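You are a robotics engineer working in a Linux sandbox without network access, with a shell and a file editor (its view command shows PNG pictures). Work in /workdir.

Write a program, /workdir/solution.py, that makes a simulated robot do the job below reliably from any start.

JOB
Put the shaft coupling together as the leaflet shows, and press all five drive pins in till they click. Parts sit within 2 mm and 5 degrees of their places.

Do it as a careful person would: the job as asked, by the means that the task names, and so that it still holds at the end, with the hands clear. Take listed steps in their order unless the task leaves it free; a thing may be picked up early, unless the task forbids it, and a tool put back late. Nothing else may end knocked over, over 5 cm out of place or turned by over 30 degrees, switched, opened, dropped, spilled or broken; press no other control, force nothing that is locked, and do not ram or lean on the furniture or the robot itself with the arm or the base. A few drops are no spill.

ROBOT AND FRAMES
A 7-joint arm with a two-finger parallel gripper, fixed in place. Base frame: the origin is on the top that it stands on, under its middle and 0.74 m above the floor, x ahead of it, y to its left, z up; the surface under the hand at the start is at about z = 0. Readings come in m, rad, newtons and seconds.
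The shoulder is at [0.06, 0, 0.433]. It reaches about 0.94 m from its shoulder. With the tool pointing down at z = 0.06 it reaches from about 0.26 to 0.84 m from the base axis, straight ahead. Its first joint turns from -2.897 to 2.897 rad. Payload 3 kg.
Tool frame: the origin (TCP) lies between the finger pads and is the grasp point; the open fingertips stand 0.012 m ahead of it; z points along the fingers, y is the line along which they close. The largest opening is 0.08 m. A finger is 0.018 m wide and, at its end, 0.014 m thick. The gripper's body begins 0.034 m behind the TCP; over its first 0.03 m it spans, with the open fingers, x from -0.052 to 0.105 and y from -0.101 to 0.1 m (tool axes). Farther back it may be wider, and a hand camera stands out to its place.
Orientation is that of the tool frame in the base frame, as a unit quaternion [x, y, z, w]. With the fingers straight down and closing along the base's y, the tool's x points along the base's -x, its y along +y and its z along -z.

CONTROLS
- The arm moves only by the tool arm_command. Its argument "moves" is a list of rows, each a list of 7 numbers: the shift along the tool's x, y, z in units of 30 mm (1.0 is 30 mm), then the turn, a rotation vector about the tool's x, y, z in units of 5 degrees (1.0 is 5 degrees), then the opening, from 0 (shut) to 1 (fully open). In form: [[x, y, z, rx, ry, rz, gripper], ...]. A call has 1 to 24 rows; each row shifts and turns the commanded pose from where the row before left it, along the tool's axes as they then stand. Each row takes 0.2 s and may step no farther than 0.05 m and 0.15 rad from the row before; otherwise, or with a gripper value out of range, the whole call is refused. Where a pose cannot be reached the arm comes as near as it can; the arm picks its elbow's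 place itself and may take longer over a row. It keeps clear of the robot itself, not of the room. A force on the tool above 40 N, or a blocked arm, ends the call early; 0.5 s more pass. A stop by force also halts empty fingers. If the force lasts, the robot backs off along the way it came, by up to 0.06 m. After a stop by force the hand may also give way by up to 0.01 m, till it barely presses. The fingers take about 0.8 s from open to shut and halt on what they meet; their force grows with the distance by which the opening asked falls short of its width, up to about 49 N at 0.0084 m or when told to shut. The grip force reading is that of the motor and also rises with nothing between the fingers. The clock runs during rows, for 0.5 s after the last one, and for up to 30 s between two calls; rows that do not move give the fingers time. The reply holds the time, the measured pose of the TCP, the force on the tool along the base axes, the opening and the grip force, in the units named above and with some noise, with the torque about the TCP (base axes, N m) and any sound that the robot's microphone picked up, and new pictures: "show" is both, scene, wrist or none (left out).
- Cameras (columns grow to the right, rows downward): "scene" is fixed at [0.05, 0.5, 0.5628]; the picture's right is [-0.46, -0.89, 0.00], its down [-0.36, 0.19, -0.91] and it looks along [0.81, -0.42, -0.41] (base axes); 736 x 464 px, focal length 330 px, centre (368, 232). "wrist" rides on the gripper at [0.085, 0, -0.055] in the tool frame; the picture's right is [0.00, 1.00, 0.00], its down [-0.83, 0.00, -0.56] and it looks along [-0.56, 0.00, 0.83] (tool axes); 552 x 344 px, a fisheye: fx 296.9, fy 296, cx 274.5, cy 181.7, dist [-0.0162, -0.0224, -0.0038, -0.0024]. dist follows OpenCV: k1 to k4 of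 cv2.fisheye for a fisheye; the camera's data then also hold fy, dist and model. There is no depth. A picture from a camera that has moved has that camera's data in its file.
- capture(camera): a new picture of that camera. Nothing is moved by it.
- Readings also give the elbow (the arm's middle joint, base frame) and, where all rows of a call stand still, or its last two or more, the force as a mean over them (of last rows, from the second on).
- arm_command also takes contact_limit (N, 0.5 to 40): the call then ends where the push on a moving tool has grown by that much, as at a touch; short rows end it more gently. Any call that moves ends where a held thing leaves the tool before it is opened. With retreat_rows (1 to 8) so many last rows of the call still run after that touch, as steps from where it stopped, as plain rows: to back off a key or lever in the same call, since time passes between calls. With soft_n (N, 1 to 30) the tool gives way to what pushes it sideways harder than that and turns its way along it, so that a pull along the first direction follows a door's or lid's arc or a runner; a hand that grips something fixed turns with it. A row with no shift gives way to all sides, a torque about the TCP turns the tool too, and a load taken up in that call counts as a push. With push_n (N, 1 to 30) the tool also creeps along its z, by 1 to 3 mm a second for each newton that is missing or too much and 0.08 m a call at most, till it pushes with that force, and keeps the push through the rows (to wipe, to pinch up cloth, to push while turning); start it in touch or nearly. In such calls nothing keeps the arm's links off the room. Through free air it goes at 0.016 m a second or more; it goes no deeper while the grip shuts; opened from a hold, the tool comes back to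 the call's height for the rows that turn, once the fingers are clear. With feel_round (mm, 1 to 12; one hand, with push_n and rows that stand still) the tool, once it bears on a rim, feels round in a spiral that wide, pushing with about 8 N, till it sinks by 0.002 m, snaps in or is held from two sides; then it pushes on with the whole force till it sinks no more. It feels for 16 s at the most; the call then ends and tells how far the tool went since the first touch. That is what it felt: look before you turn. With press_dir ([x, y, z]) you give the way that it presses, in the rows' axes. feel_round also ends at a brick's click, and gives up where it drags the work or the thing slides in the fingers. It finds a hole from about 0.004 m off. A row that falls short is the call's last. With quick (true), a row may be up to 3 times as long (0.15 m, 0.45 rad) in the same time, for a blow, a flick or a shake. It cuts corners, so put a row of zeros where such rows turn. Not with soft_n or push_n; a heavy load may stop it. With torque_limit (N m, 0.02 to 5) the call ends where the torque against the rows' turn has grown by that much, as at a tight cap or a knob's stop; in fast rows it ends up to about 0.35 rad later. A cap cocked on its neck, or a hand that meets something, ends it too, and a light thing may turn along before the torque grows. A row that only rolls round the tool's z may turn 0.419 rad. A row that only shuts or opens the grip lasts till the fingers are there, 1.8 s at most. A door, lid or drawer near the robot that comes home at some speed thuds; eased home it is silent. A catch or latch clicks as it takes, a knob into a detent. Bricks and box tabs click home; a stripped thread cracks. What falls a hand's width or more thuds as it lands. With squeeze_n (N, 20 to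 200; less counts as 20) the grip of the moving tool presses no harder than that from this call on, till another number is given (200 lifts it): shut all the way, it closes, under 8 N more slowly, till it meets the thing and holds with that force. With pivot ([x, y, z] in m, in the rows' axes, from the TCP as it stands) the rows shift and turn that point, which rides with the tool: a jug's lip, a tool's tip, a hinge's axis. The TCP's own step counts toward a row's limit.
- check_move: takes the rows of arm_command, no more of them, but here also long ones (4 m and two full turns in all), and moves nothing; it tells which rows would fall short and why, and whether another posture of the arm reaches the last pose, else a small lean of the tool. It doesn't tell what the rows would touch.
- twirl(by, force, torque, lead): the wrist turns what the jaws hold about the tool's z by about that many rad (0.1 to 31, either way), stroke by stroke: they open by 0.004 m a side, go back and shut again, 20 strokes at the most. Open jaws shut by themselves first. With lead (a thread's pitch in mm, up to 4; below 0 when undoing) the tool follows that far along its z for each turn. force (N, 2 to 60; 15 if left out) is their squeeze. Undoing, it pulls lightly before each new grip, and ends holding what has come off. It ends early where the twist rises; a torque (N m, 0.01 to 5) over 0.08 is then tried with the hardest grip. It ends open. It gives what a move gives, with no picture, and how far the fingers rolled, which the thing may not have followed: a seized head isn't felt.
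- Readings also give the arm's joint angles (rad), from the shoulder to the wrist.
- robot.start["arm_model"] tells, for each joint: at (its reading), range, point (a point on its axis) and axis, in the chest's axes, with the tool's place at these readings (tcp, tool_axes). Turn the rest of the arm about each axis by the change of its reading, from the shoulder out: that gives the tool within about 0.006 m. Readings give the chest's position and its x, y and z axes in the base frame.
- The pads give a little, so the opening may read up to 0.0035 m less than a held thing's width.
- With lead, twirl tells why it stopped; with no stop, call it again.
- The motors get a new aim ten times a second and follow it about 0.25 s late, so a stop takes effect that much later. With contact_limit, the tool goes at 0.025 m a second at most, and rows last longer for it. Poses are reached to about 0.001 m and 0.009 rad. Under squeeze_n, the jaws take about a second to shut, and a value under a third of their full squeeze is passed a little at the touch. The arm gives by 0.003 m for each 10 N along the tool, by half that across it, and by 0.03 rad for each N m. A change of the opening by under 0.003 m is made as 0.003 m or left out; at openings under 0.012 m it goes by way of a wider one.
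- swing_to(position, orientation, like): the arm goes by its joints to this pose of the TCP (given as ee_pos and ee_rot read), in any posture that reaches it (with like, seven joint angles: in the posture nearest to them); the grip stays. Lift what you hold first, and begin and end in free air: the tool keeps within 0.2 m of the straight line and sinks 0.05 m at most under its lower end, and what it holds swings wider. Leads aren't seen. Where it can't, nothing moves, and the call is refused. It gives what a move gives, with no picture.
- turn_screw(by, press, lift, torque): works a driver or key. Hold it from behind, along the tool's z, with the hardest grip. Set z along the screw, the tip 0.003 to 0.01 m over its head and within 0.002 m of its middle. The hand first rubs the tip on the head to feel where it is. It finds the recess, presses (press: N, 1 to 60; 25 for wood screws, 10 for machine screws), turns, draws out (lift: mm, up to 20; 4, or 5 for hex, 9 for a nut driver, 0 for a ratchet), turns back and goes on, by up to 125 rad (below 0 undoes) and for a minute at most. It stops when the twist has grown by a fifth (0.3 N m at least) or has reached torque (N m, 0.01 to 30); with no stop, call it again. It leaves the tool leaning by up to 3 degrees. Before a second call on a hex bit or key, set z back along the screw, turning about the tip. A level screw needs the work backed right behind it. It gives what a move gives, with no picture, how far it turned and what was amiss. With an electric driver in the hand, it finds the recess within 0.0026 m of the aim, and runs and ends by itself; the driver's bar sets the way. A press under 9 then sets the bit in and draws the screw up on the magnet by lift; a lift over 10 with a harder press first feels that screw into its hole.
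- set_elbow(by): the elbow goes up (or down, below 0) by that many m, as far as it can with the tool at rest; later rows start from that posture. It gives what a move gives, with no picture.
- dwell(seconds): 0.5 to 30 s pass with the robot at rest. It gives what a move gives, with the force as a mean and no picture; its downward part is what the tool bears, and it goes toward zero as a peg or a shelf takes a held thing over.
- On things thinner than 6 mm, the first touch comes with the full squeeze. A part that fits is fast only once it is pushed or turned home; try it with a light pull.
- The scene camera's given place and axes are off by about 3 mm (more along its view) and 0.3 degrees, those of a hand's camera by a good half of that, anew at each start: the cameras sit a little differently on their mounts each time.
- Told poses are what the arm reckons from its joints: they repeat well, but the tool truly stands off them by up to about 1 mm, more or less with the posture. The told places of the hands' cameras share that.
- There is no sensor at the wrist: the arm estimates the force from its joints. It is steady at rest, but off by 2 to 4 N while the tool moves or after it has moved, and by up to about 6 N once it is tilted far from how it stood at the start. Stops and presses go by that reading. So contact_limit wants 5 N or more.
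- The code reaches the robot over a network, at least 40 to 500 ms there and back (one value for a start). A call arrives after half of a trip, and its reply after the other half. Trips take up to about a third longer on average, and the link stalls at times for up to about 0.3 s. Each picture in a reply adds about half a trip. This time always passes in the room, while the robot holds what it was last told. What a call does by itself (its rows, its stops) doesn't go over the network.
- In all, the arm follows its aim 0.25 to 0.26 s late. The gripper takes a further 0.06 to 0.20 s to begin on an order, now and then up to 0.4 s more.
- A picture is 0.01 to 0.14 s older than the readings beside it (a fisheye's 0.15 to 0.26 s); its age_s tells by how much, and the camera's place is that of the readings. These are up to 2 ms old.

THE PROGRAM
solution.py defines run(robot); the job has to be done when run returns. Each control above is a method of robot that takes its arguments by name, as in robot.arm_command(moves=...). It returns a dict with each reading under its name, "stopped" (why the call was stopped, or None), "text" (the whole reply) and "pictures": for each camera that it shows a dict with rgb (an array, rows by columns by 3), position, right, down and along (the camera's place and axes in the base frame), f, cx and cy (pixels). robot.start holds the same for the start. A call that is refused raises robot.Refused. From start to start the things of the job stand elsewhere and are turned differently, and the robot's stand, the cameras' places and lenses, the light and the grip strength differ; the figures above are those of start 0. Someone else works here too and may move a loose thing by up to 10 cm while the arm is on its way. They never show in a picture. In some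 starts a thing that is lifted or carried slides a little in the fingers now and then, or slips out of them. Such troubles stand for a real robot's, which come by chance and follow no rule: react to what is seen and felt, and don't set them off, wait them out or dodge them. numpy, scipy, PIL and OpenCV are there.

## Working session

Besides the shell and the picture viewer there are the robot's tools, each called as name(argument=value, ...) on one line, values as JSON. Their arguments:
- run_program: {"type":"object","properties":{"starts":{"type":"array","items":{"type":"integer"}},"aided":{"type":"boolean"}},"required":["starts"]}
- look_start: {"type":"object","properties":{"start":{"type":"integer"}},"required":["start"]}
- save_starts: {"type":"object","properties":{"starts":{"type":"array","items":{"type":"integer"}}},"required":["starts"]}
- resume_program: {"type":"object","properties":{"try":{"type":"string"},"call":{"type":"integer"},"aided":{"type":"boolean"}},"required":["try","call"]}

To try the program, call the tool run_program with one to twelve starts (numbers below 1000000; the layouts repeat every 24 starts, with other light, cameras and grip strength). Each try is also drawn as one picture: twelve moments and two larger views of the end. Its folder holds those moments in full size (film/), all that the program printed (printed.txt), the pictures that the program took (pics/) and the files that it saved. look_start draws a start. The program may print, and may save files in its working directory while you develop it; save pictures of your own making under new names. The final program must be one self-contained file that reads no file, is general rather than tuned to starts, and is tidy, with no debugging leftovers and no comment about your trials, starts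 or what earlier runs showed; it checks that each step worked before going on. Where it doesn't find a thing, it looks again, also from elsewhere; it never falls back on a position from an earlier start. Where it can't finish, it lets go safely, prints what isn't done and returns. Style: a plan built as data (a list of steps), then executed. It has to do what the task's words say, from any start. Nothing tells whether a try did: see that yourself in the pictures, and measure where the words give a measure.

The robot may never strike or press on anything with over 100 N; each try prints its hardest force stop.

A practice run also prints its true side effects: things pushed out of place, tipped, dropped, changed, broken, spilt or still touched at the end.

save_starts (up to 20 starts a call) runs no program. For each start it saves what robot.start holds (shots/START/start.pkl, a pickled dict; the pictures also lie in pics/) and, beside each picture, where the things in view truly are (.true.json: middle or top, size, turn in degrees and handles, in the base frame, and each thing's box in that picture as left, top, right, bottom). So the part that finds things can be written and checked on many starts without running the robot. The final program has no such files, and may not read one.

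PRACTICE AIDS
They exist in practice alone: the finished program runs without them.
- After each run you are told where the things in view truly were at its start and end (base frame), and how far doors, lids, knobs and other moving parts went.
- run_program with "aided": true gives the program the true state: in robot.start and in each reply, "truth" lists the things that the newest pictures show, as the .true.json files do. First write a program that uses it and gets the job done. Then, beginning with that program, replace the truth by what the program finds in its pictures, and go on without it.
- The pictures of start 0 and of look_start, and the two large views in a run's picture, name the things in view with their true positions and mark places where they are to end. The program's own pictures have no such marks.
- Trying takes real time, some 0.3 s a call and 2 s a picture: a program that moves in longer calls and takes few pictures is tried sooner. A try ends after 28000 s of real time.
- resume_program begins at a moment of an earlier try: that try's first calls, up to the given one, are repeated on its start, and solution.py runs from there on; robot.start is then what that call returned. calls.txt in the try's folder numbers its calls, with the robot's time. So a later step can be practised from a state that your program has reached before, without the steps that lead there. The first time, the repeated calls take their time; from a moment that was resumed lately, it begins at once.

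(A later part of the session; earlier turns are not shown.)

run_program(starts=[164,165,166,167,168,169,170,171,172,173,174,175])

```text
start 164: the program ran to its end; ended at 723 s after 471 calls; force stops 0; side effects: none; picture: runs/064_start164/film.png
truly, at the start (base frame, m): steel coupling half middle [0.276, 0.472, 0.023], turned 83.0 degrees; centring plug middle [0.26, 0.261, 0.02], turned -163.0 degrees; alloy coupling half middle [0.211, 0.086, 0.019], turned 170.0 degrees; buffer bush middle [0.28, 0.346, 0.01], turned 59.0 degrees; buffer bush middle [0.328, 0.761, 0.01], turned 87.0 degrees; buffer bush middle [0.266, 0.725, 0.01], turned 56.0 degrees; buffer bush middle [0.461, 0.677, 0.01], turned -87.0 degrees; buffer bush middle [0.352, 0.615, 0.01], turned 126.0 degrees; drive pin middle [0.455, 0.467, 0.008], turned 65.0 degrees; drive pin middle [0.464, 0.422, 0.008], turned -31.0 degrees; drive pin middle [0.464, 0.389, 0.008], turned 58.0 degrees; drive pin middle [0.319, 0.187, 0.008], turned -96.0 degrees; drive pin middle [0.414, 0.41, 0.008], turned 179.0 degrees; pin block middle [0.43, 0.21, 0.013], turned -90.0 degrees; shaft coupling leaflet middle [0.619, 0.417, 0.133], turned -89.0 degrees
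truly, at the end (base frame, m): steel coupling half middle [0.276, 0.471, 0.023], turned 83.0 degrees; centring plug middle [0.276, 0.472, 0.048], turned -160.0 degrees; alloy coupling half middle [0.276, 0.472, 0.069], turned 83.0 degrees; drive pin middle [0.239, 0.488, 0.052], turned 110.0 degrees; drive pin middle [0.295, 0.437, 0.052], turned -34.0 degrees; drive pin middle [0.28, 0.511, 0.052], turned 61.0 degrees; drive pin middle [0.315, 0.479, 0.052], turned 17.0 degrees; drive pin middle [0.248, 0.442, 0.052], turned -129.0 degrees; shaft coupling leaflet middle [0.619, 0.417, 0.133], turned -89.0 degrees; pin block middle [0.43, 0.21, 0.013], turned -90.0 degrees
The coupling is assembled and all five pins are pressed home.

start 165: the program ran to its end; ended at 778 s after 435 calls; force stops 0; side effects: none; picture: runs/064_start165/film.png
truly, at the start (base frame, m): steel coupling half middle [0.595, 0.093, 0.023], turned -55.0 degrees; centring plug middle [0.442, 0.093, 0.02], turned 46.0 degrees; alloy coupling half middle [0.283, -0.078, 0.019], turned -153.0 degrees; buffer bush middle [0.584, 0.322, 0.01], turned -173.0 degrees; buffer bush middle [0.647, 0.18, 0.01], turned 64.0 degrees; buffer bush middle [0.747, 0.118, 0.01], turned 101.0 degrees; buffer bush middle [0.685, 0.289, 0.01], turned 149.0 degrees; buffer bush middle [0.593, 0.233, 0.01], turned -74.0 degrees; drive pin middle [0.709, 0.048, 0.008], turned -131.0 degrees; drive pin middle [0.555, -0.194, 0.008], turned 102.0 degrees; drive pin middle [0.556, -0.144, 0.008], turned 37.0 degrees; drive pin middle [0.466, 0.179, 0.008], turned -77.0 degrees; drive pin middle [0.351, 0.048, 0.008], turned 78.0 degrees
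truly, at the end (base frame, m): steel coupling half middle [0.595, 0.093, 0.023], turned -54.0 degrees; centring plug middle [0.595, 0.093, 0.048], turned 22.0 degrees; alloy coupling half middle [0.595, 0.093, 0.069], turned -54.0 degrees; drive pin middle [0.618, 0.061, 0.052], turned -67.0 degrees; drive pin middle [0.571, 0.061, 0.052], turned -115.0 degrees; drive pin middle [0.633, 0.106, 0.052], turned -5.0 degrees; drive pin middle [0.595, 0.133, 0.052], turned 102.0 degrees; drive pin middle [0.557, 0.106, 0.052], turned 136.0 degrees; shaft coupling leaflet middle [0.854, 0.011, 0.133], turned -137.0 degrees; pin block middle [0.487, -0.146, 0.013], turned -129.0 degrees
The coupling is assembled and all five pins are pressed home.

start 166: the program ran to its end; ended at 1030 s after 637 calls; force stops 0; side effects: none; picture: runs/064_start166/film.png
truly, at the start (base frame, m): steel coupling half middle [0.527, 0.043, 0.023], turned 41.0 degrees; centring plug middle [0.636, 0.086, 0.02], turned 77.0 degrees; alloy coupling half middle [0.239, 0.049, 0.019], turned -76.0 degrees; buffer bush middle [0.56, -0.055, 0.01], turned -147.0 degrees; buffer bush middle [0.832, -0.001, 0.01], turned 83.0 degrees; buffer bush middle [0.668, 0.322, 0.01], turned 113.0 degrees; buffer bush middle [0.568, 0.156, 0.01], turned -85.0 degrees; buffer bush middle [0.777, 0.058, 0.01], turned -106.0 degrees; drive pin middle [0.411, 0.071, 0.008], turned -101.0 degrees; drive pin middle [0.389, -0.153, 0.008], turned -14.0 degrees; drive pin middle [0.436, -0.01, 0.008], turned -83.0 degrees; drive pin middle [0.254, -0.316, 0.008], turned -162.0 degrees; drive pin middle [0.243, -0.24, 0.008], turned -106.0 degrees
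truly, at the end (base frame, m): steel coupling half middle [0.527, 0.043, 0.023], turned 41.0 degrees; centring plug middle [0.527, 0.043, 0.048], turned 70.0 degrees; alloy coupling half middle [0.527, 0.043, 0.069], turned 41.0 degrees; drive pin middle [0.561, 0.023, 0.052], turned 1.0 degrees; drive pin middle [0.511, 0.08, 0.052], turned 110.0 degrees; drive pin middle [0.518, 0.004, 0.052], turned -77.0 degrees; drive pin middle [0.557, 0.07, 0.052], turned 10.0 degrees; drive pin middle [0.487, 0.04, 0.052], turned 128.0 degrees; shaft coupling leaflet middle [0.654, -0.199, 0.133], turned -138.0 degrees; pin block middle [0.417, -0.191, 0.013], turned -135.0 degrees
set pin 2 into its hole: the arm was stopped: the held thing left the tool; the commanded pose is now the measured one
set pin 5 into its hole: the pin doesn't go in
The coupling is assembled and all five pins are pressed home.

start 167: the program ran to its end; ended at 971 s after 607 calls; force stops 1, the hardest at 40 N; side effects: none; picture: runs/064_start167/film.png
truly, at the start (base frame, m): steel coupling half middle [0.17, 0.333, 0.023], turned -150.0 degrees; centring plug middle [0.226, 0.555, 0.02], turned 109.0 degrees; alloy coupling half middle [0.223, 0.122, 0.019], turned 68.0 degrees; buffer bush middle [0.143, 0.563, 0.01], turned 66.0 degrees; buffer bush middle [0.318, 0.695, 0.01], turned 136.0 degrees; buffer bush middle [0.358, 0.517, 0.01], turned -128.0 degrees; buffer bush middle [0.189, 0.654, 0.01], turned 106.0 degrees; buffer bush middle [0.298, 0.362, 0.01], turned -116.0 degrees; drive pin middle [0.326, 0.081, 0.008], turned 90.0 degrees; drive pin middle [0.285, 0.479, 0.008], turned 110.0 degrees; drive pin middle [0.404, 0.358, 0.008],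 turned 68.0 degrees; drive pin middle [0.462, 0.106, 0.008], turned 141.0 degrees; drive pin middle [0.435, 0.227, 0.008], turned 124.0 degrees; shaft coupling leaflet middle [0.582, 0.352, 0.133], turned -89.0 degrees; pin block middle [0.38, 0.16, 0.013], turned -90.0 degrees
truly, at the end (base frame, m): steel coupling half middle [0.171, 0.333, 0.023], turned -150.0 degrees; centring plug middle [0.171, 0.333, 0.048], turned 119.0 degrees; alloy coupling half middle [0.171, 0.333, 0.069], turned -150.0 degrees; drive pin middle [0.141, 0.36, 0.052], turned 117.0 degrees; drive pin middle [0.21, 0.329, 0.052], turned 10.0 degrees; drive pin middle [0.179, 0.294, 0.052], turned 68.0 degrees; drive pin middle [0.136, 0.313, 0.052], turned 86.0 degrees; drive pin middle [0.187, 0.37, 0.052], turned -64.0 degrees; pin block middle [0.379, 0.16, 0.013], turned -90.0 degrees; shaft coupling leaflet middle [0.582, 0.352, 0.133], turned -89.0 degrees
set pin 3 into its hole: the arm was stopped: stopped in row 3: the held thing left the tool; the commanded pose is now the measured one
set pin 4 into its hole: the arm was stopped: the held thing left the tool; the commanded pose is now the measured one
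set pin 5 into its hole: the arm was stopped: stopped in row 4: the held thing left the tool; the commanded pose is now the measured one
The coupling is assembled and all five pins are pressed home.

start 168: the program ran to its end; ended at 1057 s after 664 calls; force stops 1, the hardest at 40 N; side effects: none; picture: runs/064_start168/film.png
truly, at the start (base frame, m): steel coupling half middle [0.753, 0.28, 0.023], turned 139.0 degrees; centring plug middle [0.27, -0.181, 0.02], turned 89.0 degrees; alloy coupling half middle [0.312, 0.0, 0.019], turned -111.0 degrees; buffer bush middle [0.377, 0.093, 0.01], turned -165.0 degrees; buffer bush middle [0.705, 0.443, 0.01], turned 36.0 degrees; buffer bush middle [0.503, 0.343, 0.01], turned -159.0 degrees; buffer bush middle [0.749, 0.121, 0.01], turned 23.0 degrees; buffer bush middle [0.668, 0.185, 0.01], turned 114.0 degrees; drive pin middle [0.757, 0.055, 0.008], turned -41.0 degrees; drive pin middle [0.435, 0.027, 0.008], turned 176.0 degrees; drive pin middle [0.538, -0.159, 0.008], turned -60.0 degrees; drive pin middle [0.506, -0.062, 0.008], turned -65.0 degrees; drive pin middle [0.482, -0.222, 0.008], turned 24.0 degrees; pin block middle [0.502, -0.127, 0.013], turned -134.0 degrees; rust guard aerosol can middle [0.439, -0.509, 0.095], turned -155.0 degrees
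truly, at the end (base frame, m): steel coupling half middle [0.753, 0.28, 0.023], turned 138.0 degrees; centring plug middle [0.753, 0.28, 0.048], turned 14.0 degrees; alloy coupling half middle [0.753, 0.281, 0.069], turned 138.0 degrees; drive pin middle [0.793, 0.277, 0.052], turned 44.0 degrees; drive pin middle [0.718, 0.26, 0.052], turned -119.0 degrees; drive pin middle [0.761, 0.241, 0.052], turned -68.0 degrees; drive pin middle [0.769, 0.317, 0.052], turned -108.0 degrees; drive pin middle [0.723, 0.307, 0.052], turned 30.0 degrees; shaft coupling leaflet middle [0.803, -0.084, 0.133], turned -136.0 degrees; paint marker middle [1.122, 0.219, 0.007], turned -160.0 degrees
put bush 1 into a pocket: the arm was stopped: the held thing left the tool; the commanded pose is now the measured one
set pin 2 into its hole: the arm was stopped: stopped in row 3: the held thing left the tool; the commanded pose is now the measured one
set pin 4 into its hole: the arm was stopped: the held thing left the tool; the commanded pose is now the measured one
The coupling is assembled and all five pins are pressed home.

start 169: the program ran to its end; ended at 905 s after 536 calls; force stops 0; side effects: none; picture: runs/064_start169/film.png
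truly, at the start (base frame, m): steel coupling half middle [0.627, 0.287, 0.023], turned -78.0 degrees; centring plug middle [0.364, -0.087, 0.02], turned 69.0 degrees; alloy coupling half middle [0.193, -0.052, 0.019], turned 45.0 degrees; buffer bush middle [0.688, 0.176, 0.01], turned -50.0 degrees; buffer bush middle [0.561, -0.034, 0.01], turned -79.0 degrees; buffer bush middle [0.498, 0.059, 0.01], turned -42.0 degrees; buffer bush middle [0.294, 0.033, 0.01], turned -100.0 degrees; buffer bush middle [0.437, 0.002, 0.01], turned -66.0 degrees; drive pin middle [0.67, 0.034, 0.008], turned -7.0 degrees; drive pin middle [0.492, -0.221, 0.008], turned 26.0 degrees; drive pin middle [0.405, -0.276, 0.008], turned -32.0 degrees; drive pin middle [0.268, -0.004, 0.008], turned -158.0 degrees; drive pin middle [0.548, -0.091, 0.008], turned 62.0 degrees; shaft coupling leaflet middle [0.692, -0.197, 0.133], turned -135.0 degrees; pin block middle [0.382, -0.226, 0.013], turned -135.0 degrees
truly, at the end (base frame, m): steel coupling half middle [0.627, 0.287, 0.023], turned -78.0 degrees; centring plug middle [0.628, 0.287, 0.048], turned 112.0 degrees; alloy coupling half middle [0.628, 0.287, 0.069], turned -78.0 degrees; drive pin middle [0.593, 0.267, 0.052], turned -117.0 degrees; drive pin middle [0.636, 0.248, 0.052], turned -103.0 degrees; drive pin middle [0.598, 0.313, 0.052], turned 141.0 degrees; drive pin middle [0.644, 0.323, 0.052], turned -122.0 degrees; drive pin middle [0.667, 0.283, 0.052], turned -49.0 degrees
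set pin 1 into its hole: the arm was stopped: stopped in row 4: the held thing left the tool; the commanded pose is now the measured one
The coupling is assembled and all five pins are pressed home.

start 170: the program ran to its end; ended at 786 s after 463 calls; force stops 0; side effects: none; picture: runs/064_start170/film.png
truly, at the start (base frame, m): steel coupling half middle [0.587, 0.093, 0.023], turned 136.0 degrees; centring plug middle [0.404, -0.007, 0.02], turned -150.0 degrees; alloy coupling half middle [0.219, -0.06, 0.019], turned 131.0 degrees; buffer bush middle [0.701, 0.275, 0.01], turned -171.0 degrees; buffer bush middle [0.491, -0.027, 0.01], turned -52.0 degrees; buffer bush middle [0.442, 0.384, 0.01], turned 54.0 degrees; buffer bush middle [0.437, 0.248, 0.01], turned 75.0 degrees; buffer bush middle [0.493, 0.061, 0.01], turned -180.0 degrees; drive pin middle [0.706, 0.125, 0.008], turned 134.0 degrees; drive pin middle [0.422, 0.093, 0.008], turned 69.0 degrees; drive pin middle [0.385, -0.081, 0.008], turned 139.0 degrees; drive pin middle [0.381, 0.059, 0.008], turned 48.0 degrees; drive pin middle [0.455, -0.278, 0.008], turned 22.0 degrees; shaft coupling leaflet middle [0.728, -0.134, 0.133], turned -135.0 degrees; pin block middle [0.417, -0.191, 0.013], turned -135.0 degrees
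truly, at the end (base frame, m): steel coupling half middle [0.587, 0.093, 0.023], turned 136.0 degrees; centring plug middle [0.587, 0.093, 0.048], turned -123.0 degrees; alloy coupling half middle [0.587, 0.094, 0.069], turned 136.0 degrees; drive pin middle [0.551, 0.075, 0.052], turned -155.0 degrees; drive pin middle [0.604, 0.129, 0.052], turned 35.0 degrees; drive pin middle [0.558, 0.121, 0.052], turned 92.0 degrees; drive pin middle [0.626, 0.088, 0.052], turned 144.0 degrees; drive pin middle [0.594, 0.054, 0.052], turned -76.0 degrees; shaft coupling leaflet middle [0.728, -0.134, 0.133], turned -135.0 degrees; pin block middle [0.417, -0.191, 0.013], turned -135.0 degrees
The coupling is assembled and all five pins are pressed home.

start 171: the program ran to its end; ended at 787 s after 491 calls; force stops 0; side effects: none; picture: runs/064_start171/film.png
truly, at the start (base frame, m): steel coupling half middle [0.349, 0.47, 0.023], turned -84.0 degrees; centring plug middle [0.233, 0.547, 0.02], turned 5.0 degrees; alloy coupling half middle [0.25, 0.154, 0.019], turned 10.0 degrees; buffer bush middle [0.424, 0.608, 0.01], turned 114.0 degrees; buffer bush middle [0.488, 0.667, 0.01], turned -107.0 degrees; buffer bush middle [0.4, 0.748, 0.01], turned -10.0 degrees; buffer bush middle [0.232, 0.619, 0.01], turned 138.0 degrees; buffer bush middle [0.228, 0.7, 0.01], turned 62.0 degrees; drive pin middle [0.461, 0.556, 0.008], turned 35.0 degrees; drive pin middle [0.497, 0.112, 0.008], turned -68.0 degrees; drive pin middle [0.313, 0.289, 0.008], turned 169.0 degrees; drive pin middle [0.478, 0.054, 0.008], turned 74.0 degrees; drive pin middle [0.304, 0.244, 0.008], turned -69.0 degrees; shaft coupling leaflet middle [0.636, 0.42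, 0.133], turned -90.0 degrees; pin block middle [0.421, 0.178, 0.013], turned -84.0 degrees
truly, at the end (base frame, m): steel coupling half middle [0.349, 0.47, 0.023], turned -83.0 degrees; centring plug middle [0.349, 0.47, 0.048], turned -5.0 degrees; alloy coupling half middle [0.349, 0.47, 0.069], turned -83.0 degrees; drive pin middle [0.354, 0.431, 0.052], turned -51.0 degrees; drive pin middle [0.388, 0.463, 0.052], turned -35.0 degrees; drive pin middle [0.321, 0.5, 0.052], turned 123.0 degrees; drive pin middle [0.368, 0.505, 0.052], turned 36.0 degrees; drive pin middle [0.312, 0.453, 0.052], turned -154.0 degrees; shaft coupling leaflet middle [0.636, 0.42, 0.133], turned -90.0 degrees; pin block middle [0.42, 0.178, 0.013], turned -84.0 degrees
The coupling is assembled and all five pins are pressed home.

start 172: the program ran to its end; ended at 875 s after 480 calls; force stops 0; side effects: none; picture: runs/064_start172/film.png
truly, at the start (base frame, m): steel coupling half middle [0.413, 0.374, 0.023], turned -176.0 degrees; centring plug middle [0.308, 0.285, 0.02], turned -137.0 degrees; alloy coupling half middle [0.213, 0.036, 0.019], turned -103.0 degrees; buffer bush middle [0.157, 0.51, 0.01], turned 176.0 degrees; buffer bush middle [0.458, 0.624, 0.01], turned -133.0 degrees; buffer bush middle [0.235, 0.33, 0.01], turned -87.0 degrees; buffer bush middle [0.323, 0.525, 0.01], turned -27.0 degrees; buffer bush middle [0.335, 0.654, 0.01], turned -167.0 degrees; drive pin middle [0.263, 0.158, 0.008], turned -39.0 degrees; drive pin middle [0.303, 0.437, 0.008], turned 24.0 degrees; drive pin middle [0.195, 0.257, 0.008], turned -114.0 degrees; drive pin middle [0.527, 0.038, 0.008], turned -14.0 degrees; drive pin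 middle [0.367, 0.04, 0.008], turned -103.0 degrees
truly, at the end (base frame, m): steel coupling half middle [0.413, 0.374, 0.023], turned -177.0 degrees; centring plug middle [0.413, 0.374, 0.048], turned -134.0 degrees; alloy coupling half middle [0.413, 0.374, 0.069], turned -177.0 degrees; drive pin middle [0.403, 0.336, 0.052], turned -98.0 degrees; drive pin middle [0.444, 0.4, 0.052], turned 53.0 degrees; drive pin middle [0.373, 0.372, 0.052], turned -146.0 degrees; drive pin middle [0.447, 0.353, 0.052], turned -47.0 degrees; drive pin middle [0.398, 0.411, 0.052], turned 105.0 degrees; shaft coupling leaflet middle [0.611, 0.335, 0.133], turned -94.0 degrees; pin block middle [0.43, 0.11, 0.013], turned -90.0 degrees
The coupling is assembled and all five pins are pressed home.

start 173: the program ran to its end; ended at 927 s after 617 calls; force stops 0; side effects: none; picture: runs/064_start173/film.png
truly, at the start (base frame, m): steel coupling half middle [0.313, 0.407, 0.023], turned 146.0 degrees; centring plug middle [0.18, 0.4, 0.02], turned 142.0 degrees; alloy coupling half middle [0.237, 0.228, 0.019], turned 9.0 degrees; buffer bush middle [0.265, 0.737, 0.01], turned 38.0 degrees; buffer bush middle [0.392, 0.542, 0.01], turned 124.0 degrees; buffer bush middle [0.152, 0.63, 0.01], turned 162.0 degrees; buffer bush middle [0.391, 0.59, 0.01], turned -3.0 degrees; buffer bush middle [0.247, 0.674, 0.01], turned -34.0 degrees; drive pin middle [0.267, 0.532, 0.008], turned -134.0 degrees; drive pin middle [0.198, 0.498, 0.008], turned 121.0 degrees; drive pin middle [0.451, 0.362, 0.008], turned 131.0 degrees; drive pin middle [0.335, 0.192, 0.008], turned 36.0 degrees; drive pin middle [0.433, 0.06, 0.008], turned -118.0 degrees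; shaft coupling leaflet middle [0.579, 0.4, 0.133], turned -90.0 degrees; pin block middle [0.38, 0.16, 0.013], turned -90.0 degrees
truly, at the end (base frame, m): steel coupling half middle [0.313, 0.407, 0.023], turned 146.0 degrees; centring plug middle [0.313, 0.407, 0.048], turned 139.0 degrees; alloy coupling half middle [0.313, 0.407, 0.069], turned 146.0 degrees; drive pin middle [0.353, 0.408, 0.052], turned 26.0 degrees; drive pin middle [0.282, 0.382, 0.052], turned 19.0 degrees; drive pin middle [0.28, 0.429, 0.052], turned 114.0 degrees; drive pin middle [0.327, 0.369, 0.052], turned -69.0 degrees; drive pin middle [0.324, 0.445, 0.052], turned 6.0 degrees; shaft coupling leaflet middle [0.579, 0.4, 0.133], turned -90.0 degrees; pin block middle [0.38, 0.16, 0.013], turned -90.0 degrees
put bush 4 into a pocket: the arm was stopped: the held thing left the tool; the commanded pose is now the measured one
set pin 3 into its hole: the arm was stopped: stopped in row 1: the held thing left the tool; the commanded pose is now the measured one
The coupling is assembled and all five pins are pressed home.

start 174: the program ran to its end; ended at 697 s after 467 calls; force stops 1, the hardest at 40 N; side effects: none; picture: runs/064_start174/film.png
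truly, at the start (base frame, m): steel coupling half middle [0.683, 0.176, 0.023], turned -77.0 degrees; centring plug middle [0.494, 0.061, 0.02], turned 67.0 degrees; alloy coupling half middle [0.325, -0.093, 0.019], turned -133.0 degrees; buffer bush middle [0.457, 0.012, 0.01], turned -171.0 degrees; buffer bush middle [0.765, 0.291, 0.01], turned 101.0 degrees; buffer bush middle [0.854, 0.152, 0.01], turned 74.0 degrees; buffer bush middle [0.571, 0.111, 0.01], turned -48.0 degrees; buffer bush middle [0.547, 0.276, 0.01], turned -147.0 degrees; drive pin middle [0.457, 0.082, 0.008], turned 30.0 degrees; drive pin middle [0.412, 0.052, 0.008], turned 7.0 degrees; drive pin middle [0.541, 0.014, 0.008], turned -107.0 degrees; drive pin middle [0.251, -0.209, 0.008], turned -146.0 degrees; drive pin middle [0.342, -0.295, 0.008], turned 116.0 degrees
truly, at the end (base frame, m): steel coupling half middle [0.683, 0.177, 0.023], turned -77.0 degrees; centring plug middle [0.683, 0.177, 0.048], turned 92.0 degrees; alloy coupling half middle [0.683, 0.177, 0.069], turned -77.0 degrees; drive pin middle [0.699, 0.213, 0.052], turned -96.0 degrees; drive pin middle [0.649, 0.156, 0.052], turned -138.0 degrees; drive pin middle [0.723, 0.173, 0.052], turned -21.0 degrees; drive pin middle [0.692, 0.138, 0.052], turned -76.0 degrees; drive pin middle [0.653, 0.203, 0.052], turned 146.0 degrees; shaft coupling leaflet middle [0.714, -0.152, 0.133], turned -131.0 degrees
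The coupling is assembled and all five pins are pressed home.

start 175: the program ran to its end; ended at 720 s after 480 calls; force stops 0; side effects: none; picture: runs/064_start175/film.png
truly, at the start (base frame, m): steel coupling half middle [0.468, 0.255, 0.023], turned 141.0 degrees; centring plug middle [0.536, 0.047, 0.02], turned 30.0 degrees; alloy coupling half middle [0.269, -0.098, 0.019], turned -83.0 degrees; buffer bush middle [0.624, 0.162, 0.01], turned 177.0 degrees; buffer bush middle [0.737, 0.385, 0.01], turned 54.0 degrees; buffer bush middle [0.702, 0.235, 0.01], turned 22.0 degrees; buffer bush middle [0.79, 0.237, 0.01], turned 81.0 degrees; buffer bush middle [0.7, 0.141, 0.01], turned -85.0 degrees; drive pin middle [0.477, -0.054, 0.008], turned 33.0 degrees; drive pin middle [0.333, -0.21, 0.008], turned -144.0 degrees; drive pin middle [0.532, -0.164, 0.008], turned 67.0 degrees; drive pin middle [0.386, 0.067, 0.008], turned -144.0 degrees; drive pin middle [0.476, -0.237, 0.008], turned -56.0 degrees; pin block middle [0.488, -0.12, 0.013], turned -135.0 degrees
truly, at the end (base frame, m): steel coupling half middle [0.468, 0.255, 0.023], turned 141.0 degrees; centring plug middle [0.468, 0.255, 0.048], turned 51.0 degrees; alloy coupling half middle [0.468, 0.255, 0.069], turned 141.0 degrees; drive pin middle [0.508, 0.253, 0.052], turned -66.0 degrees; drive pin middle [0.435, 0.234, 0.052], turned -176.0 degrees; drive pin middle [0.483, 0.293, 0.052], turned 51.0 degrees; drive pin middle [0.478, 0.217, 0.052], turned -59.0 degrees; drive pin middle [0.437, 0.281, 0.052], turned 162.0 degrees; pin block middle [0.488, -0.12, 0.013], turned -135.0 degrees
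The coupling is assembled and all five pins are pressed home.
```

View /workdir/runs/064_start168/film.png

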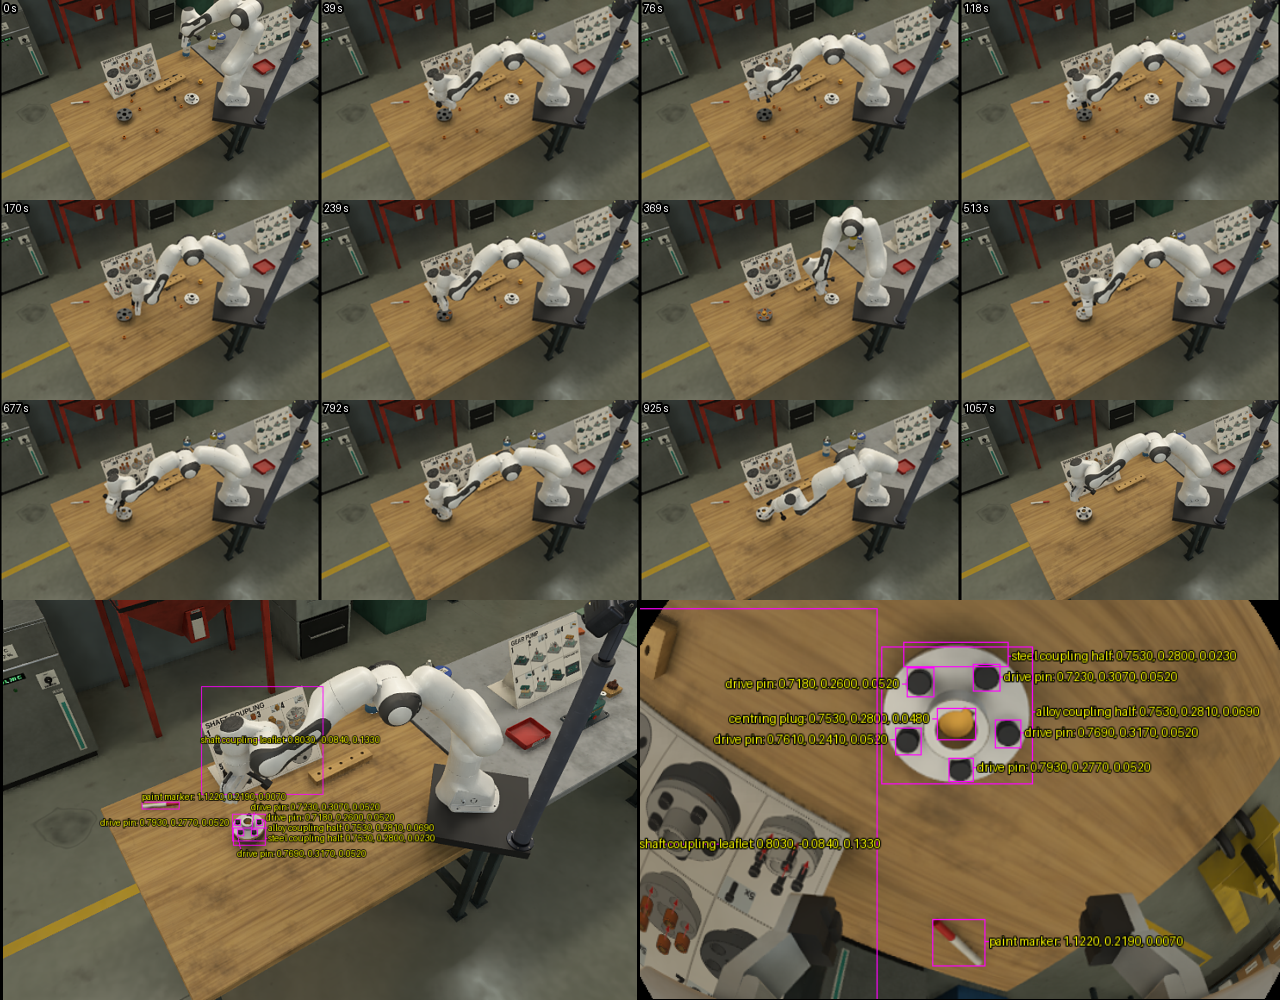

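```bash
cd /workdir; md5sum solution.py dev/solution_064.py; cat src/70_job.py | sed -n 1,420p
```

```text
b058c43de30b5ed7d4ab77691567b27f  solution.py
b058c43de30b5ed7d4ab77691567b27f  dev/solution_064.py


# ---------------------------------------------------------------------------------------------
# The job
# ---------------------------------------------------------------------------------------------

SURVEY_HEIGHT = 0.33
SURVEY_ROUNDS = [   # azimuth (degrees), reach and lean (degrees); the second round only if something is missing
    [(-40, 0.62, 24), (0, 0.62, 24), (40, 0.62, 24), (80, 0.62, 24), (90, 0.32, 34), (30, 0.32, 34), (-30, 0.32, 34)],
    [(-85, 0.40, 24), (-70, 0.66, 10), (-20, 0.68, 5), (20, 0.68, 5), (60, 0.68, 5), (110, 0.66, 10), (125, 0.42, 24)],
]
LOOKS = [   # for close views: cost, distance from the TCP to the thing, lean (degrees)
    (0.0, 0.085, 0), (0.6, 0.085, 17), (1.2, 0.085, 34), (0.5, 0.085, -15),
    (2.0, 0.125, 0), (2.4, 0.125, 25), (2.8, 0.125, 45), (3.2, 0.125, -30),
]
LOW_LOOKS = np.array([  # tool poses for seeing under the flange, the best first
    shift(reach, 0, height) @ pointing(lean * DEG)
    for reach, height, lean in [(0.11, 0.065, -20), (0.11, 0.060, -8), (0.14, 0.080, -12), (0.11, 0.060, 2)]])
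PROBES = [  # sideways offsets to try, per look at the hole
    np.vstack([np.zeros((1, 3)), ring(0.0014, 0, 4)]),
    np.vstack([np.zeros((1, 3)), ring(0.0020, 0, 4, 45 * DEG), ring(0.0030, 0, 4)]),
]
TOUCH_N, INSERT_N, NUDGE_N, SHOVE_N, PRESS_N = 12, 10, 18, 32, 37
FOUND, LIKELY, CERTAIN = 0.4, 0.6, 0.8  # shares of a thing's outline that show where they are expected
TOPPLING = shift(z=0.004) @ turn(1, 40 * DEG)   # how to let go of an upright pin so that it ends lying


class Job:
    def __init__(self, robot):
        self.arm, self.bench = Arm(robot), Bench()
        self.planner = Planner(self.bench, self.arm)
        self.wood, self.mount_error = None, np.zeros(6)
        self.steel = None
        self.held = self.grip = None
        self.pressed, self.balks = [], 0
        self.surveys, self.shots = 0, []

    @property
    def top(self):
        """The upper half of what is assembled so far."""
        return next((alloy for alloy in self.bench.all("alloy") if alloy.slot), self.steel)

    @property
    def due(self):
        """The kind of part whose turn it is."""
        return next(kind for kind in HANDLING if kind == "pin" or self.open_slots(kind))

    # --- Getting about -----------------------------------------------------------------------

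    def swing_along(self, start, end, longest):
        """Swing in stretches short enough to stay on the way that was checked, and shorter if the robot refuses."""
        stops = np.linspace(start, end, int(np.abs(end - start).max() / longest) + 2)
        for before, joints in zip(stops, stops[1:]):
            try:
                self.arm.swing(self.planner.kinematics.forward(joints[None])[0][0], joints)
            except Refusal:
                if longest < 0.5:
                    raise
                self.swing_along(before, joints, min(np.abs(joints - before).max() / 2.5, 0.4))

    def travel(self, end):
        load = None if self.held is None else load_spheres(self.held, self.grip)
        for _ in range(4):
            with suppress(Refusal):
                for via in self.planner.way(end, load, self.held):
                    self.swing_along(self.arm.joints, via, 1.1)
                return
            self.planner.refused.append(np.array([self.arm.joints, via]))
        raise Impasse("the robot finds no way there")

    def hover(self, stance):
        try:
            self.travel(stance.joints)
        except Impasse:
            self.planner.barred.append(stance.work)
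            raise
        self.require_reached(stance, stance.hover, 0.006)

    def require_reached(self, stance, pose, tolerance):
        distance, angle = gap(self.arm.tool, pose)
        if distance > tolerance or angle > 4 * DEG:
            self.planner.barred.append(stance.work)
            raise Setback(f"the arm stays {distance * 1000:.0f} mm short of a pose")

    def lower(self, pose, heights):
        """Come down on a pose in stages, each of which corrects the sideways error of the one before."""
        for height in heights:
            self.arm.glide(shift(z=height) @ pose, contact_limit=TOUCH_N)

    def withdraw(self, lift):
        start = self.arm.tool
        self.arm.glide(shift(z=lift) @ start, stride=0.008)
        self.arm.glide(hovering(start, lift))

    # --- Looking -----------------------------------------------------------------------------

    def view(self):
        picture = self.arm.picture()
        if self.held is not None:
            self.held.pose = self.arm.tool @ inverse(self.grip.pose)
        return View(picture, self.arm.tool, self.arm.opening, self.wood, self.mount_error)

    def survey(self):
        """Map the bench from high up, each time from slightly different places."""
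        self.arm.set_jaws(FULL_OPENING)
        if not self.surveys:
            self.arm.glide(shift(z=max(SURVEY_HEIGHT + 0.01 - self.arm.tool[2, 3], 0)) @ self.arm.tool)
        swerve, thorough, self.shots = (0, 12, -12)[self.surveys % 3], self.surveys % 3 == 2, []
        self.surveys += 1
        for stations in SURVEY_ROUNDS:
            for azimuth, reach, lean in stations:
                tool = (shift(0.06) @ turn(2, (azimuth + swerve) * DEG) @ spot(reach, 0, np.pi, SURVEY_HEIGHT)
                        @ pointing(lean * DEG))[None]
                joints, cost = self.planner.postures(tool, tool)
                if cost[0] < np.inf:
                    with suppress(Impasse):
                        self.travel(joints[0])
                        self.shots.append((self.arm.picture(), self.arm.tool, self.arm.opening))
            if not self.shots:
                raise Setback("no way up to look over the bench")
            self.wood = wood_colour([shot[0] for shot in self.shots])
            self.read_map()
            if self.steel and not thorough and not any(map(self.missing, HANDLING)):
                return
        if self.steel is None:
            raise Setback("the steel half isn't in sight")

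    def missing(self, kind):
        return (HANDLING[kind].count if kind in HANDLING else 1) - len(self.bench.all(kind))

    def overview(self):
        return Search([View(*shot, self.wood, self.mount_error) for shot in self.shots])

    def read_map(self):
        """Find everything anew in the pictures of the last survey, except what sits in the coupling."""
        bench, search = self.bench, self.overview()
        bench.inland = bench_map(search)
        bench.things = bench.riders(self.steel) if self.steel else []

        def on_bench(places):
            return map_lookup(bench.inland, places) > 0.02

        def find(pattern, most=1):
            # Dark patches on tall things can pass for pins.
            tall = bench.posts[(bench.posts[:, 2] > 0.1) & (pattern.kind == "pin"), :2]
            return search.find(pattern, most, lambda at: on_bench(at) & (cdist(at, tall) > 0.045).all(1))

        bench.leaflet = next(iter(find(PATTERNS["leaflet"])), None)
        if self.steel and self.due == "alloy" and self.missing("alloy"):    # it may have slipped from the fingers
            bench.things += [Thing("alloy", pose, floor=max(pose[2, 3], 0.001))
                             for pose in find_fallen_half(search, on_bench)]
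        for pose in find(PATTERNS["steel"] if self.top is self.steel else PATTERNS["alloy"].raised(COLLAR_TOP)):
            if self.steel is None:
                self.steel = Thing("steel", shift(*pose[:2, 3]))
                bench.things.append(self.steel)
            moved = (pose - self.steel.pose)[:2, 3]
            if np.linalg.norm(moved) > 0.007:
                bench.relocate(self.steel, shift(*moved) @ self.steel.pose)
        for thing in bench.things:
            search.blank(apply(thing.pose, thing.shape.skin()), 2)
        for name in ("alloy", "block", "plug", "bush", "pin", "upended pin", "lying plug", "lying bush"):
            kind = PATTERNS[name].kind
            bench.things += [Thing(kind, pose) for pose in find(PATTERNS[name], self.missing(kind))]
        bench.posts = np.zeros((0, 3))
        posts = clutter(search, bench.inland)
        bench.posts = posts[bench.distance(posts * [1, 1, 0] + 0.03 * UP) > 0.012]

    def search_on_top_of(self, stand, kind):
        """Look for parts of a kind that have landed on the coupling or the block."""
        level, search = stand.pose[2, 3] + stand.shape.holes[-1][2], self.overview()
        for thing in self.bench.all(kind):
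            search.blank(apply(thing.pose, thing.shape.skin()))

        def over_stand(places):
            below = np.column_stack([places, np.full(len(places), level - 0.005)])
            return distance_to(stand.shape, apply(inverse(stand.pose), below)) < 0

        for pattern in PATTERNS.values():
            if pattern.kind == kind:
                poses = search.find(pattern.raised(level), self.missing(kind), over_stand)
                self.bench.things += [Thing(kind, pose, floor=level) for pose in poses]

    def search_bore(self, views):
        """Look for a pin that has fallen into the alloy half's bore."""
        mouth = self.top.pose @ shift(z=HUB_TOP)
        scores = Search(views).scores(SUNKEN_PIN, mouth @ SUNKEN_RESTS)
        if scores.max() > SUNKEN_PIN.needs:
            pin = Thing("pin", mouth, floor=mouth[2, 3])
            pin.pose = self.best_fit(pin, views, mouth @ SUNKEN_RESTS[np.argsort(-scores)[:12]], 0.004, 8 * DEG)[0]
            self.bench.things.append(pin)

    def look_down_on(self, thing, count):
        """Close views of a thing from as many different sides."""
        self.arm.set_jaws(FULL_OPENING)
        stack = [other for other in self.bench.things if np.hypot(*(other.middle - thing.middle)[:2]) < 0.045]
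        top = shift(*thing.pose[:2, 3], max(other.pose[2, 3] + other.shape.length for other in stack))
        rated = []
        for cost, back, tilt in LOOKS:
            works = top @ SPINS @ pointing(tilt * DEG) @ shift(z=HOVER - back)
            sight = apply(works @ shift(z=-HOVER), np.linspace([0.085, 0, -0.055], [0.02, 0, back - 0.035], 6))
            blocked = self.bench.distance(sight).min(1) < 0.02
            rated += self.planner.stances(works, 0.0, FULL_OPENING, extra=cost + 20 * blocked)
        if not rated:
            raise Setback(f"no way to look at the {thing.kind}")
        views = []

        def rating(stance):
            apart = min((gap(stance.hover, view.tool)[1] for view in views), default=0.0)
            return stance.cost - 2 * min(apart, 1.9) + 0.03 * np.abs(stance.joints - self.arm.joints).sum()

        for _ in range(count):
            self.hover(min(rated, key=rating))
            views.append(self.view())
        return views

    def look_under(self):
        """Views from low down, all round the steel half."""
        self.arm.set_jaws(FULL_OPENING)
        body, views = np.vstack([finger_spheres(FULL_OPENING), HAND_SPHERES]), []
        for azimuth in np.arange(0, 360, 45) + 15 * (self.surveys % 3):
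            tools = spot(*self.steel.pose[:2, 3], azimuth * DEG) @ LOW_LOOKS
            joints, cost = self.planner.postures(tools, tools)
            usable = (cost < 4.0) & (self.bench.room(tools, body)[0] > 0.015)
            if usable.any():
                with suppress(Impasse):
                    self.travel(joints[usable.argmax()])
                    views.append(self.view())
        return views

    def best_fit(self, thing, views, guesses, reach, twist):
        """The best (pose, support) from guesses that may be shifted by reach and turned by twist."""
        def refined(trial):
            spin = twist * (trial.lying or trial.kind in ("steel", "alloy", "block"))
            sink, lean = (0.003, 8 * DEG) if thing.floor or trial.leaning else (0.0005, 0.0)
            return fit(trial, views, self.bench.but(thing), [reach / 2, reach / 2, sink, lean, lean, spin / 2],
                       search=[reach, reach, 0, 0, 0, spin])

        return max((refined(replace(thing, pose=guess)) for guess in guesses), key=lambda result: result[1])

    def fit_level(self, thing, views, reach, twist, guess=None):
        """The pose of a thing that rests as before, but may be shifted by reach and turned by twist."""
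        pose, support = self.best_fit(thing, views, [thing.pose if guess is None else guess], reach, twist)
        if support < FOUND:
            raise Setback(f"the {thing.kind} isn't where it was")
        return pose

    def fit_half(self, half, views):
        """The pose of a coupling half, to a fifth of a turn: its rims give its place, and then its holes its turn."""
        centred = replace(half, pose=self.best_fit(half, views, [half.pose], 0.012, 0.0)[0])
        return self.fit_level(half, views, 0.012, 8 * DEG, centred.pose @ turn(2, bolt_circle_turn(centred, views)))

    def turn_to_keyway(self, half, views):
        angle = keyway(half, views)
        if angle is None:
            raise Setback(f"the keyway of the {half.kind} half doesn't show clearly")
        half.pose = half.pose @ turn(2, angle)

    def study_steel(self):
        """Measure the steel half from three sides, which also tells how the camera sits on its mount."""
        steel = self.steel
        views = self.look_down_on(steel, 3)
        steel.pose = self.fit_half(steel, views[:1])
        seen_at = np.concatenate([self.fit_level(steel, [view], 0.012, 3 * DEG)[:2, 3] for view in views])
        rows = np.vstack([np.hstack([np.eye(2), -view.tool[:2, :2]]) for view in views])
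        x, y, *error = np.linalg.solve(rows.T @ rows + np.diag([0, 0, 0.05, 0.05]), rows.T @ seen_at)
        steel.pose = spot(x, y, steel.yaw)
        self.mount_error[:2] += error
        for view in views:
            view.remount(self.mount_error)
        steel.pose, support = fit(steel, views, self.bench.but(steel), [0.005, 0.005, 0, 0, 0, 2 * DEG],
                                  mount_error=self.mount_error)
        if support < FOUND:
            self.mount_error[:] = 0
            raise Setback("the pictures of the steel half don't agree")
        self.turn_to_keyway(steel, views)
        self.read_map()

    def spot_anew(self, thing, view):
        """Where a thing's colours show on the bench near its last known place; else that place."""
        search = Search([view])
        for other in self.bench.but(thing):
            search.blank(apply(other.pose, other.shape.skin()))
        name = "lying " + thing.kind if thing.lying and thing.kind != "pin" else thing.kind
        finds = search.find(PATTERNS[name], 2, lambda at: np.linalg.norm(at - thing.middle[:2], axis=1) < 0.12)
        pose = min(finds, key=lambda pose: gap(pose, thing.pose)[0], default=thing.pose)
        return pose if thing.lying else spot(*pose[:2, 3], thing.yaw)

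    def fit_loose(self, thing, view):
        """The pose of a loose thing, which may have been moved or rest in another way than was thought."""
        spotted = thing if thing.floor else replace(thing, pose=self.spot_anew(thing, view))
        guesses = [spotted.pose, thing.pose]
        if thing.lying:     # a half hidden part may have been found end for end
            guesses.append(nudge(spotted.pose, np.append(np.zeros(3), np.pi * UP), spotted.middle))
        pose, support = self.best_fit(thing, [view], guesses, 0.006, 8 * DEG)
        if support < CERTAIN:
            other = self.best_fit(thing, [view], guesses + spotted.rests(), 0.012, 10 * DEG)
            if other[1] > max(support + 0.1, LIKELY):
                pose, support = other
        if support < (LIKELY if thing.floor else FOUND):
            raise Setback(f"the {thing.kind} isn't where it was")
        if thing.kind == "bush" and pose[:3, 2] @ (thing.pose[:3, 2] + 5 * UP) < 0:
            return pose @ shift(z=thing.shape.length) @ turn(0, np.pi)     # its ends are alike
        return pose

    def fit_seated(self, thing, views, needs=FOUND):
        """The pose of a thing that should be in its slot, where it may lean or stand proud."""
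        lean = {"pin": 4, "alloy": 1}.get(thing.kind, 2) * DEG
        twist = 3 * DEG * (thing.kind == "alloy")
        pose, support = fit(thing, views, self.bench.but(thing), [0.001, 0.001, 0.003, lean, lean, twist],
                            search=[0.002, 0.002, 0.008, 0, 0, twist])
        if support < needs or not shows_top(replace(thing, pose=pose), views):
            raise Setback(f"the {thing.kind} doesn't show in its place")
        return pose

    def locate(self, thing, view):
        thing.pose = self.fit_seated(thing, [view]) if thing.slot else self.fit_loose(thing, view)

    def measure_grip(self, view):
        """Allow for how the held part really sits between the pads, in case it has slid."""
        thing, axes = self.held, view.tool[:3, :3]
        lean, twist = (2 if thing.kind == "pin" else 0.7) * DEG, 2 * DEG * (thing.kind == "alloy")
        steady = fit(thing, [view], [], [0.0007, 0.0008, 0.001, 0, lean, twist], axes, search=[0, 0.002, 0, 0, 0, 0])
        slid = fit(thing, [view], [], [0.003, 0.0008, 0.004, 0, 5 * DEG, twist], axes,
                   search=[0.008, 0.002, 0.008, 0, 15 * DEG, twist])
        thing.pose, support = slid if slid[1] > steady[1] + 0.25 else steady
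        if support < FOUND:
            raise Setback(f"the {thing.kind} doesn't show between the fingers")
        self.grip.pose = inverse(thing.pose) @ view.tool

    # --- Handling ----------------------------------------------------------------------------

    def holding(self):
        return -0.004 < self.arm.opening - self.grip.width < 0.003

    def require_held(self):
        if not self.holding():
            raise Setback(f"the {self.held.kind} isn't between the fingers")

    def grasp(self, transfer):
        """Take hold of the thing; False if things turn out to lie otherwise, which calls for a new plan."""
        thing, grip = transfer.thing, transfer.grip
        self.arm.set_jaws(grip.opening)
        self.hover(transfer.pick)
        view = self.view()
        self.locate(thing, view)
        work = thing.pose @ grip.pose
        for other in self.bench.but(thing):
            if other.slot is None and distance_to(other.shape, apply(inverse(other.pose), [work[:3, 3]]))[0] < 0.05:
                with suppress(Setback):
                    self.bench.relocate(other, self.fit_level(other, [view], 0.004, 2 * DEG))
        distance, angle = gap(work, transfer.pick.work)
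        room = self.bench.room(work, finger_spheres(grip.opening), thing)[0]
        if distance > 0.005 or angle > 8 * DEG or room < -0.0015:
            return False
        self.lower(work, (max(transfer.pick.lift, 0.02), 0.005, 0.0))
        self.require_reached(transfer.pick, work, 0.003)
        miss = inverse(work) @ self.arm.tool
        self.arm.set_jaws(0.0)
        self.held, self.grip = thing, replace(grip, pose=grip.pose @ shift(miss[0, 3], 0, miss[2, 3]))
        thing.slot, thing.done, thing.floor = None, False, 0.0
        self.require_held()
        return True

    def pick(self, transfer):
        grasped = self.grasp(transfer)
        if grasped:
            self.withdraw(transfer.pick.lift)
        return grasped

    def release(self, slot, spin, lift):
        self.arm.set_jaws(self.grip.width + 0.010)
        self.held.pose, self.held.slot = slot.pose @ spin, slot if slot.host else None
        self.held = None
        self.withdraw(lift)

    def straighten(self, transfer):
        """Stand a pin upright in the hole that it has slipped into, and lead it down to the bush."""
        pin, slot = transfer.thing, transfer.slot
        if self.grasp(transfer):
            tip, lean = pin.pose[:3, 3], np.cross(pin.pose[:3, 2], UP)
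            upright = nudge(self.arm.tool, np.append(slot.pose[:3, 3] - tip, lean), tip)
            self.arm.move(upright, stride=0.0015, contact_limit=INSERT_N)
            self.release(slot, transfer.spin, transfer.pick.lift)
            self.check_seat(pin, [self.view()])

    def set_free(self, thing):
        """Have a close look at a thing that can't be lifted where it is, and get it into the open if that is so."""
        self.locate(thing, self.look_down_on(thing, 1)[0])
        if self.planner.awkwardness(thing) < np.inf:
            return
        drag = self.planner.drag(thing)
        if drag is not None:
            self.draw_out(thing, *drag)
        elif not thing.floor and np.linalg.norm(thing.middle - self.steel.middle) < 0.12:
            self.shove_off(thing)
        else:
            raise Setback(f"no way to get hold of the {thing.kind}")

    def draw_out(self, thing, stance, hold, opening):
        self.arm.set_jaws(opening)
        self.hover(stance)
        self.lower(stance.work, (0.02, 0.005, 0.0))
        self.arm.move(hold, stride=0.004, contact_limit=TOUCH_N)
        if gap(self.arm.tool, hold)[0] > 0.004:
            self.planner.barred.append(stance.work)
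        self.arm.set_jaws(0.0)
        in_hand = inverse(self.arm.tool) @ thing.pose
        self.arm.move(stance.work, stride=0.004, contact_limit=NUDGE_N)
        thing.pose = self.arm.tool @ in_hand
        self.arm.set_jaws(opening)
        if thing.on_its_head:   # a finger pushes it over
            self.arm.glide(shift(z=0.025) @ self.arm.tool, stride=0.008)
            self.arm.move(self.arm.tool @ shift(y=opening / 2 + 0.012), stride=0.004, contact_limit=TOUCH_N)
            thing.pose = spot(*self.arm.tool[:2, 3], heading(-hold[:3, 1])) @ laid_down(thing.kind)
        self.withdraw(stance.lift)

    def shove_off(self, thing):
        """Push the coupling away from a thing that it covers or hems in."""
        stance, end, step = self.planner.shove(self.steel, thing)
        self.arm.set_jaws(SHOVE_OPENING)
```

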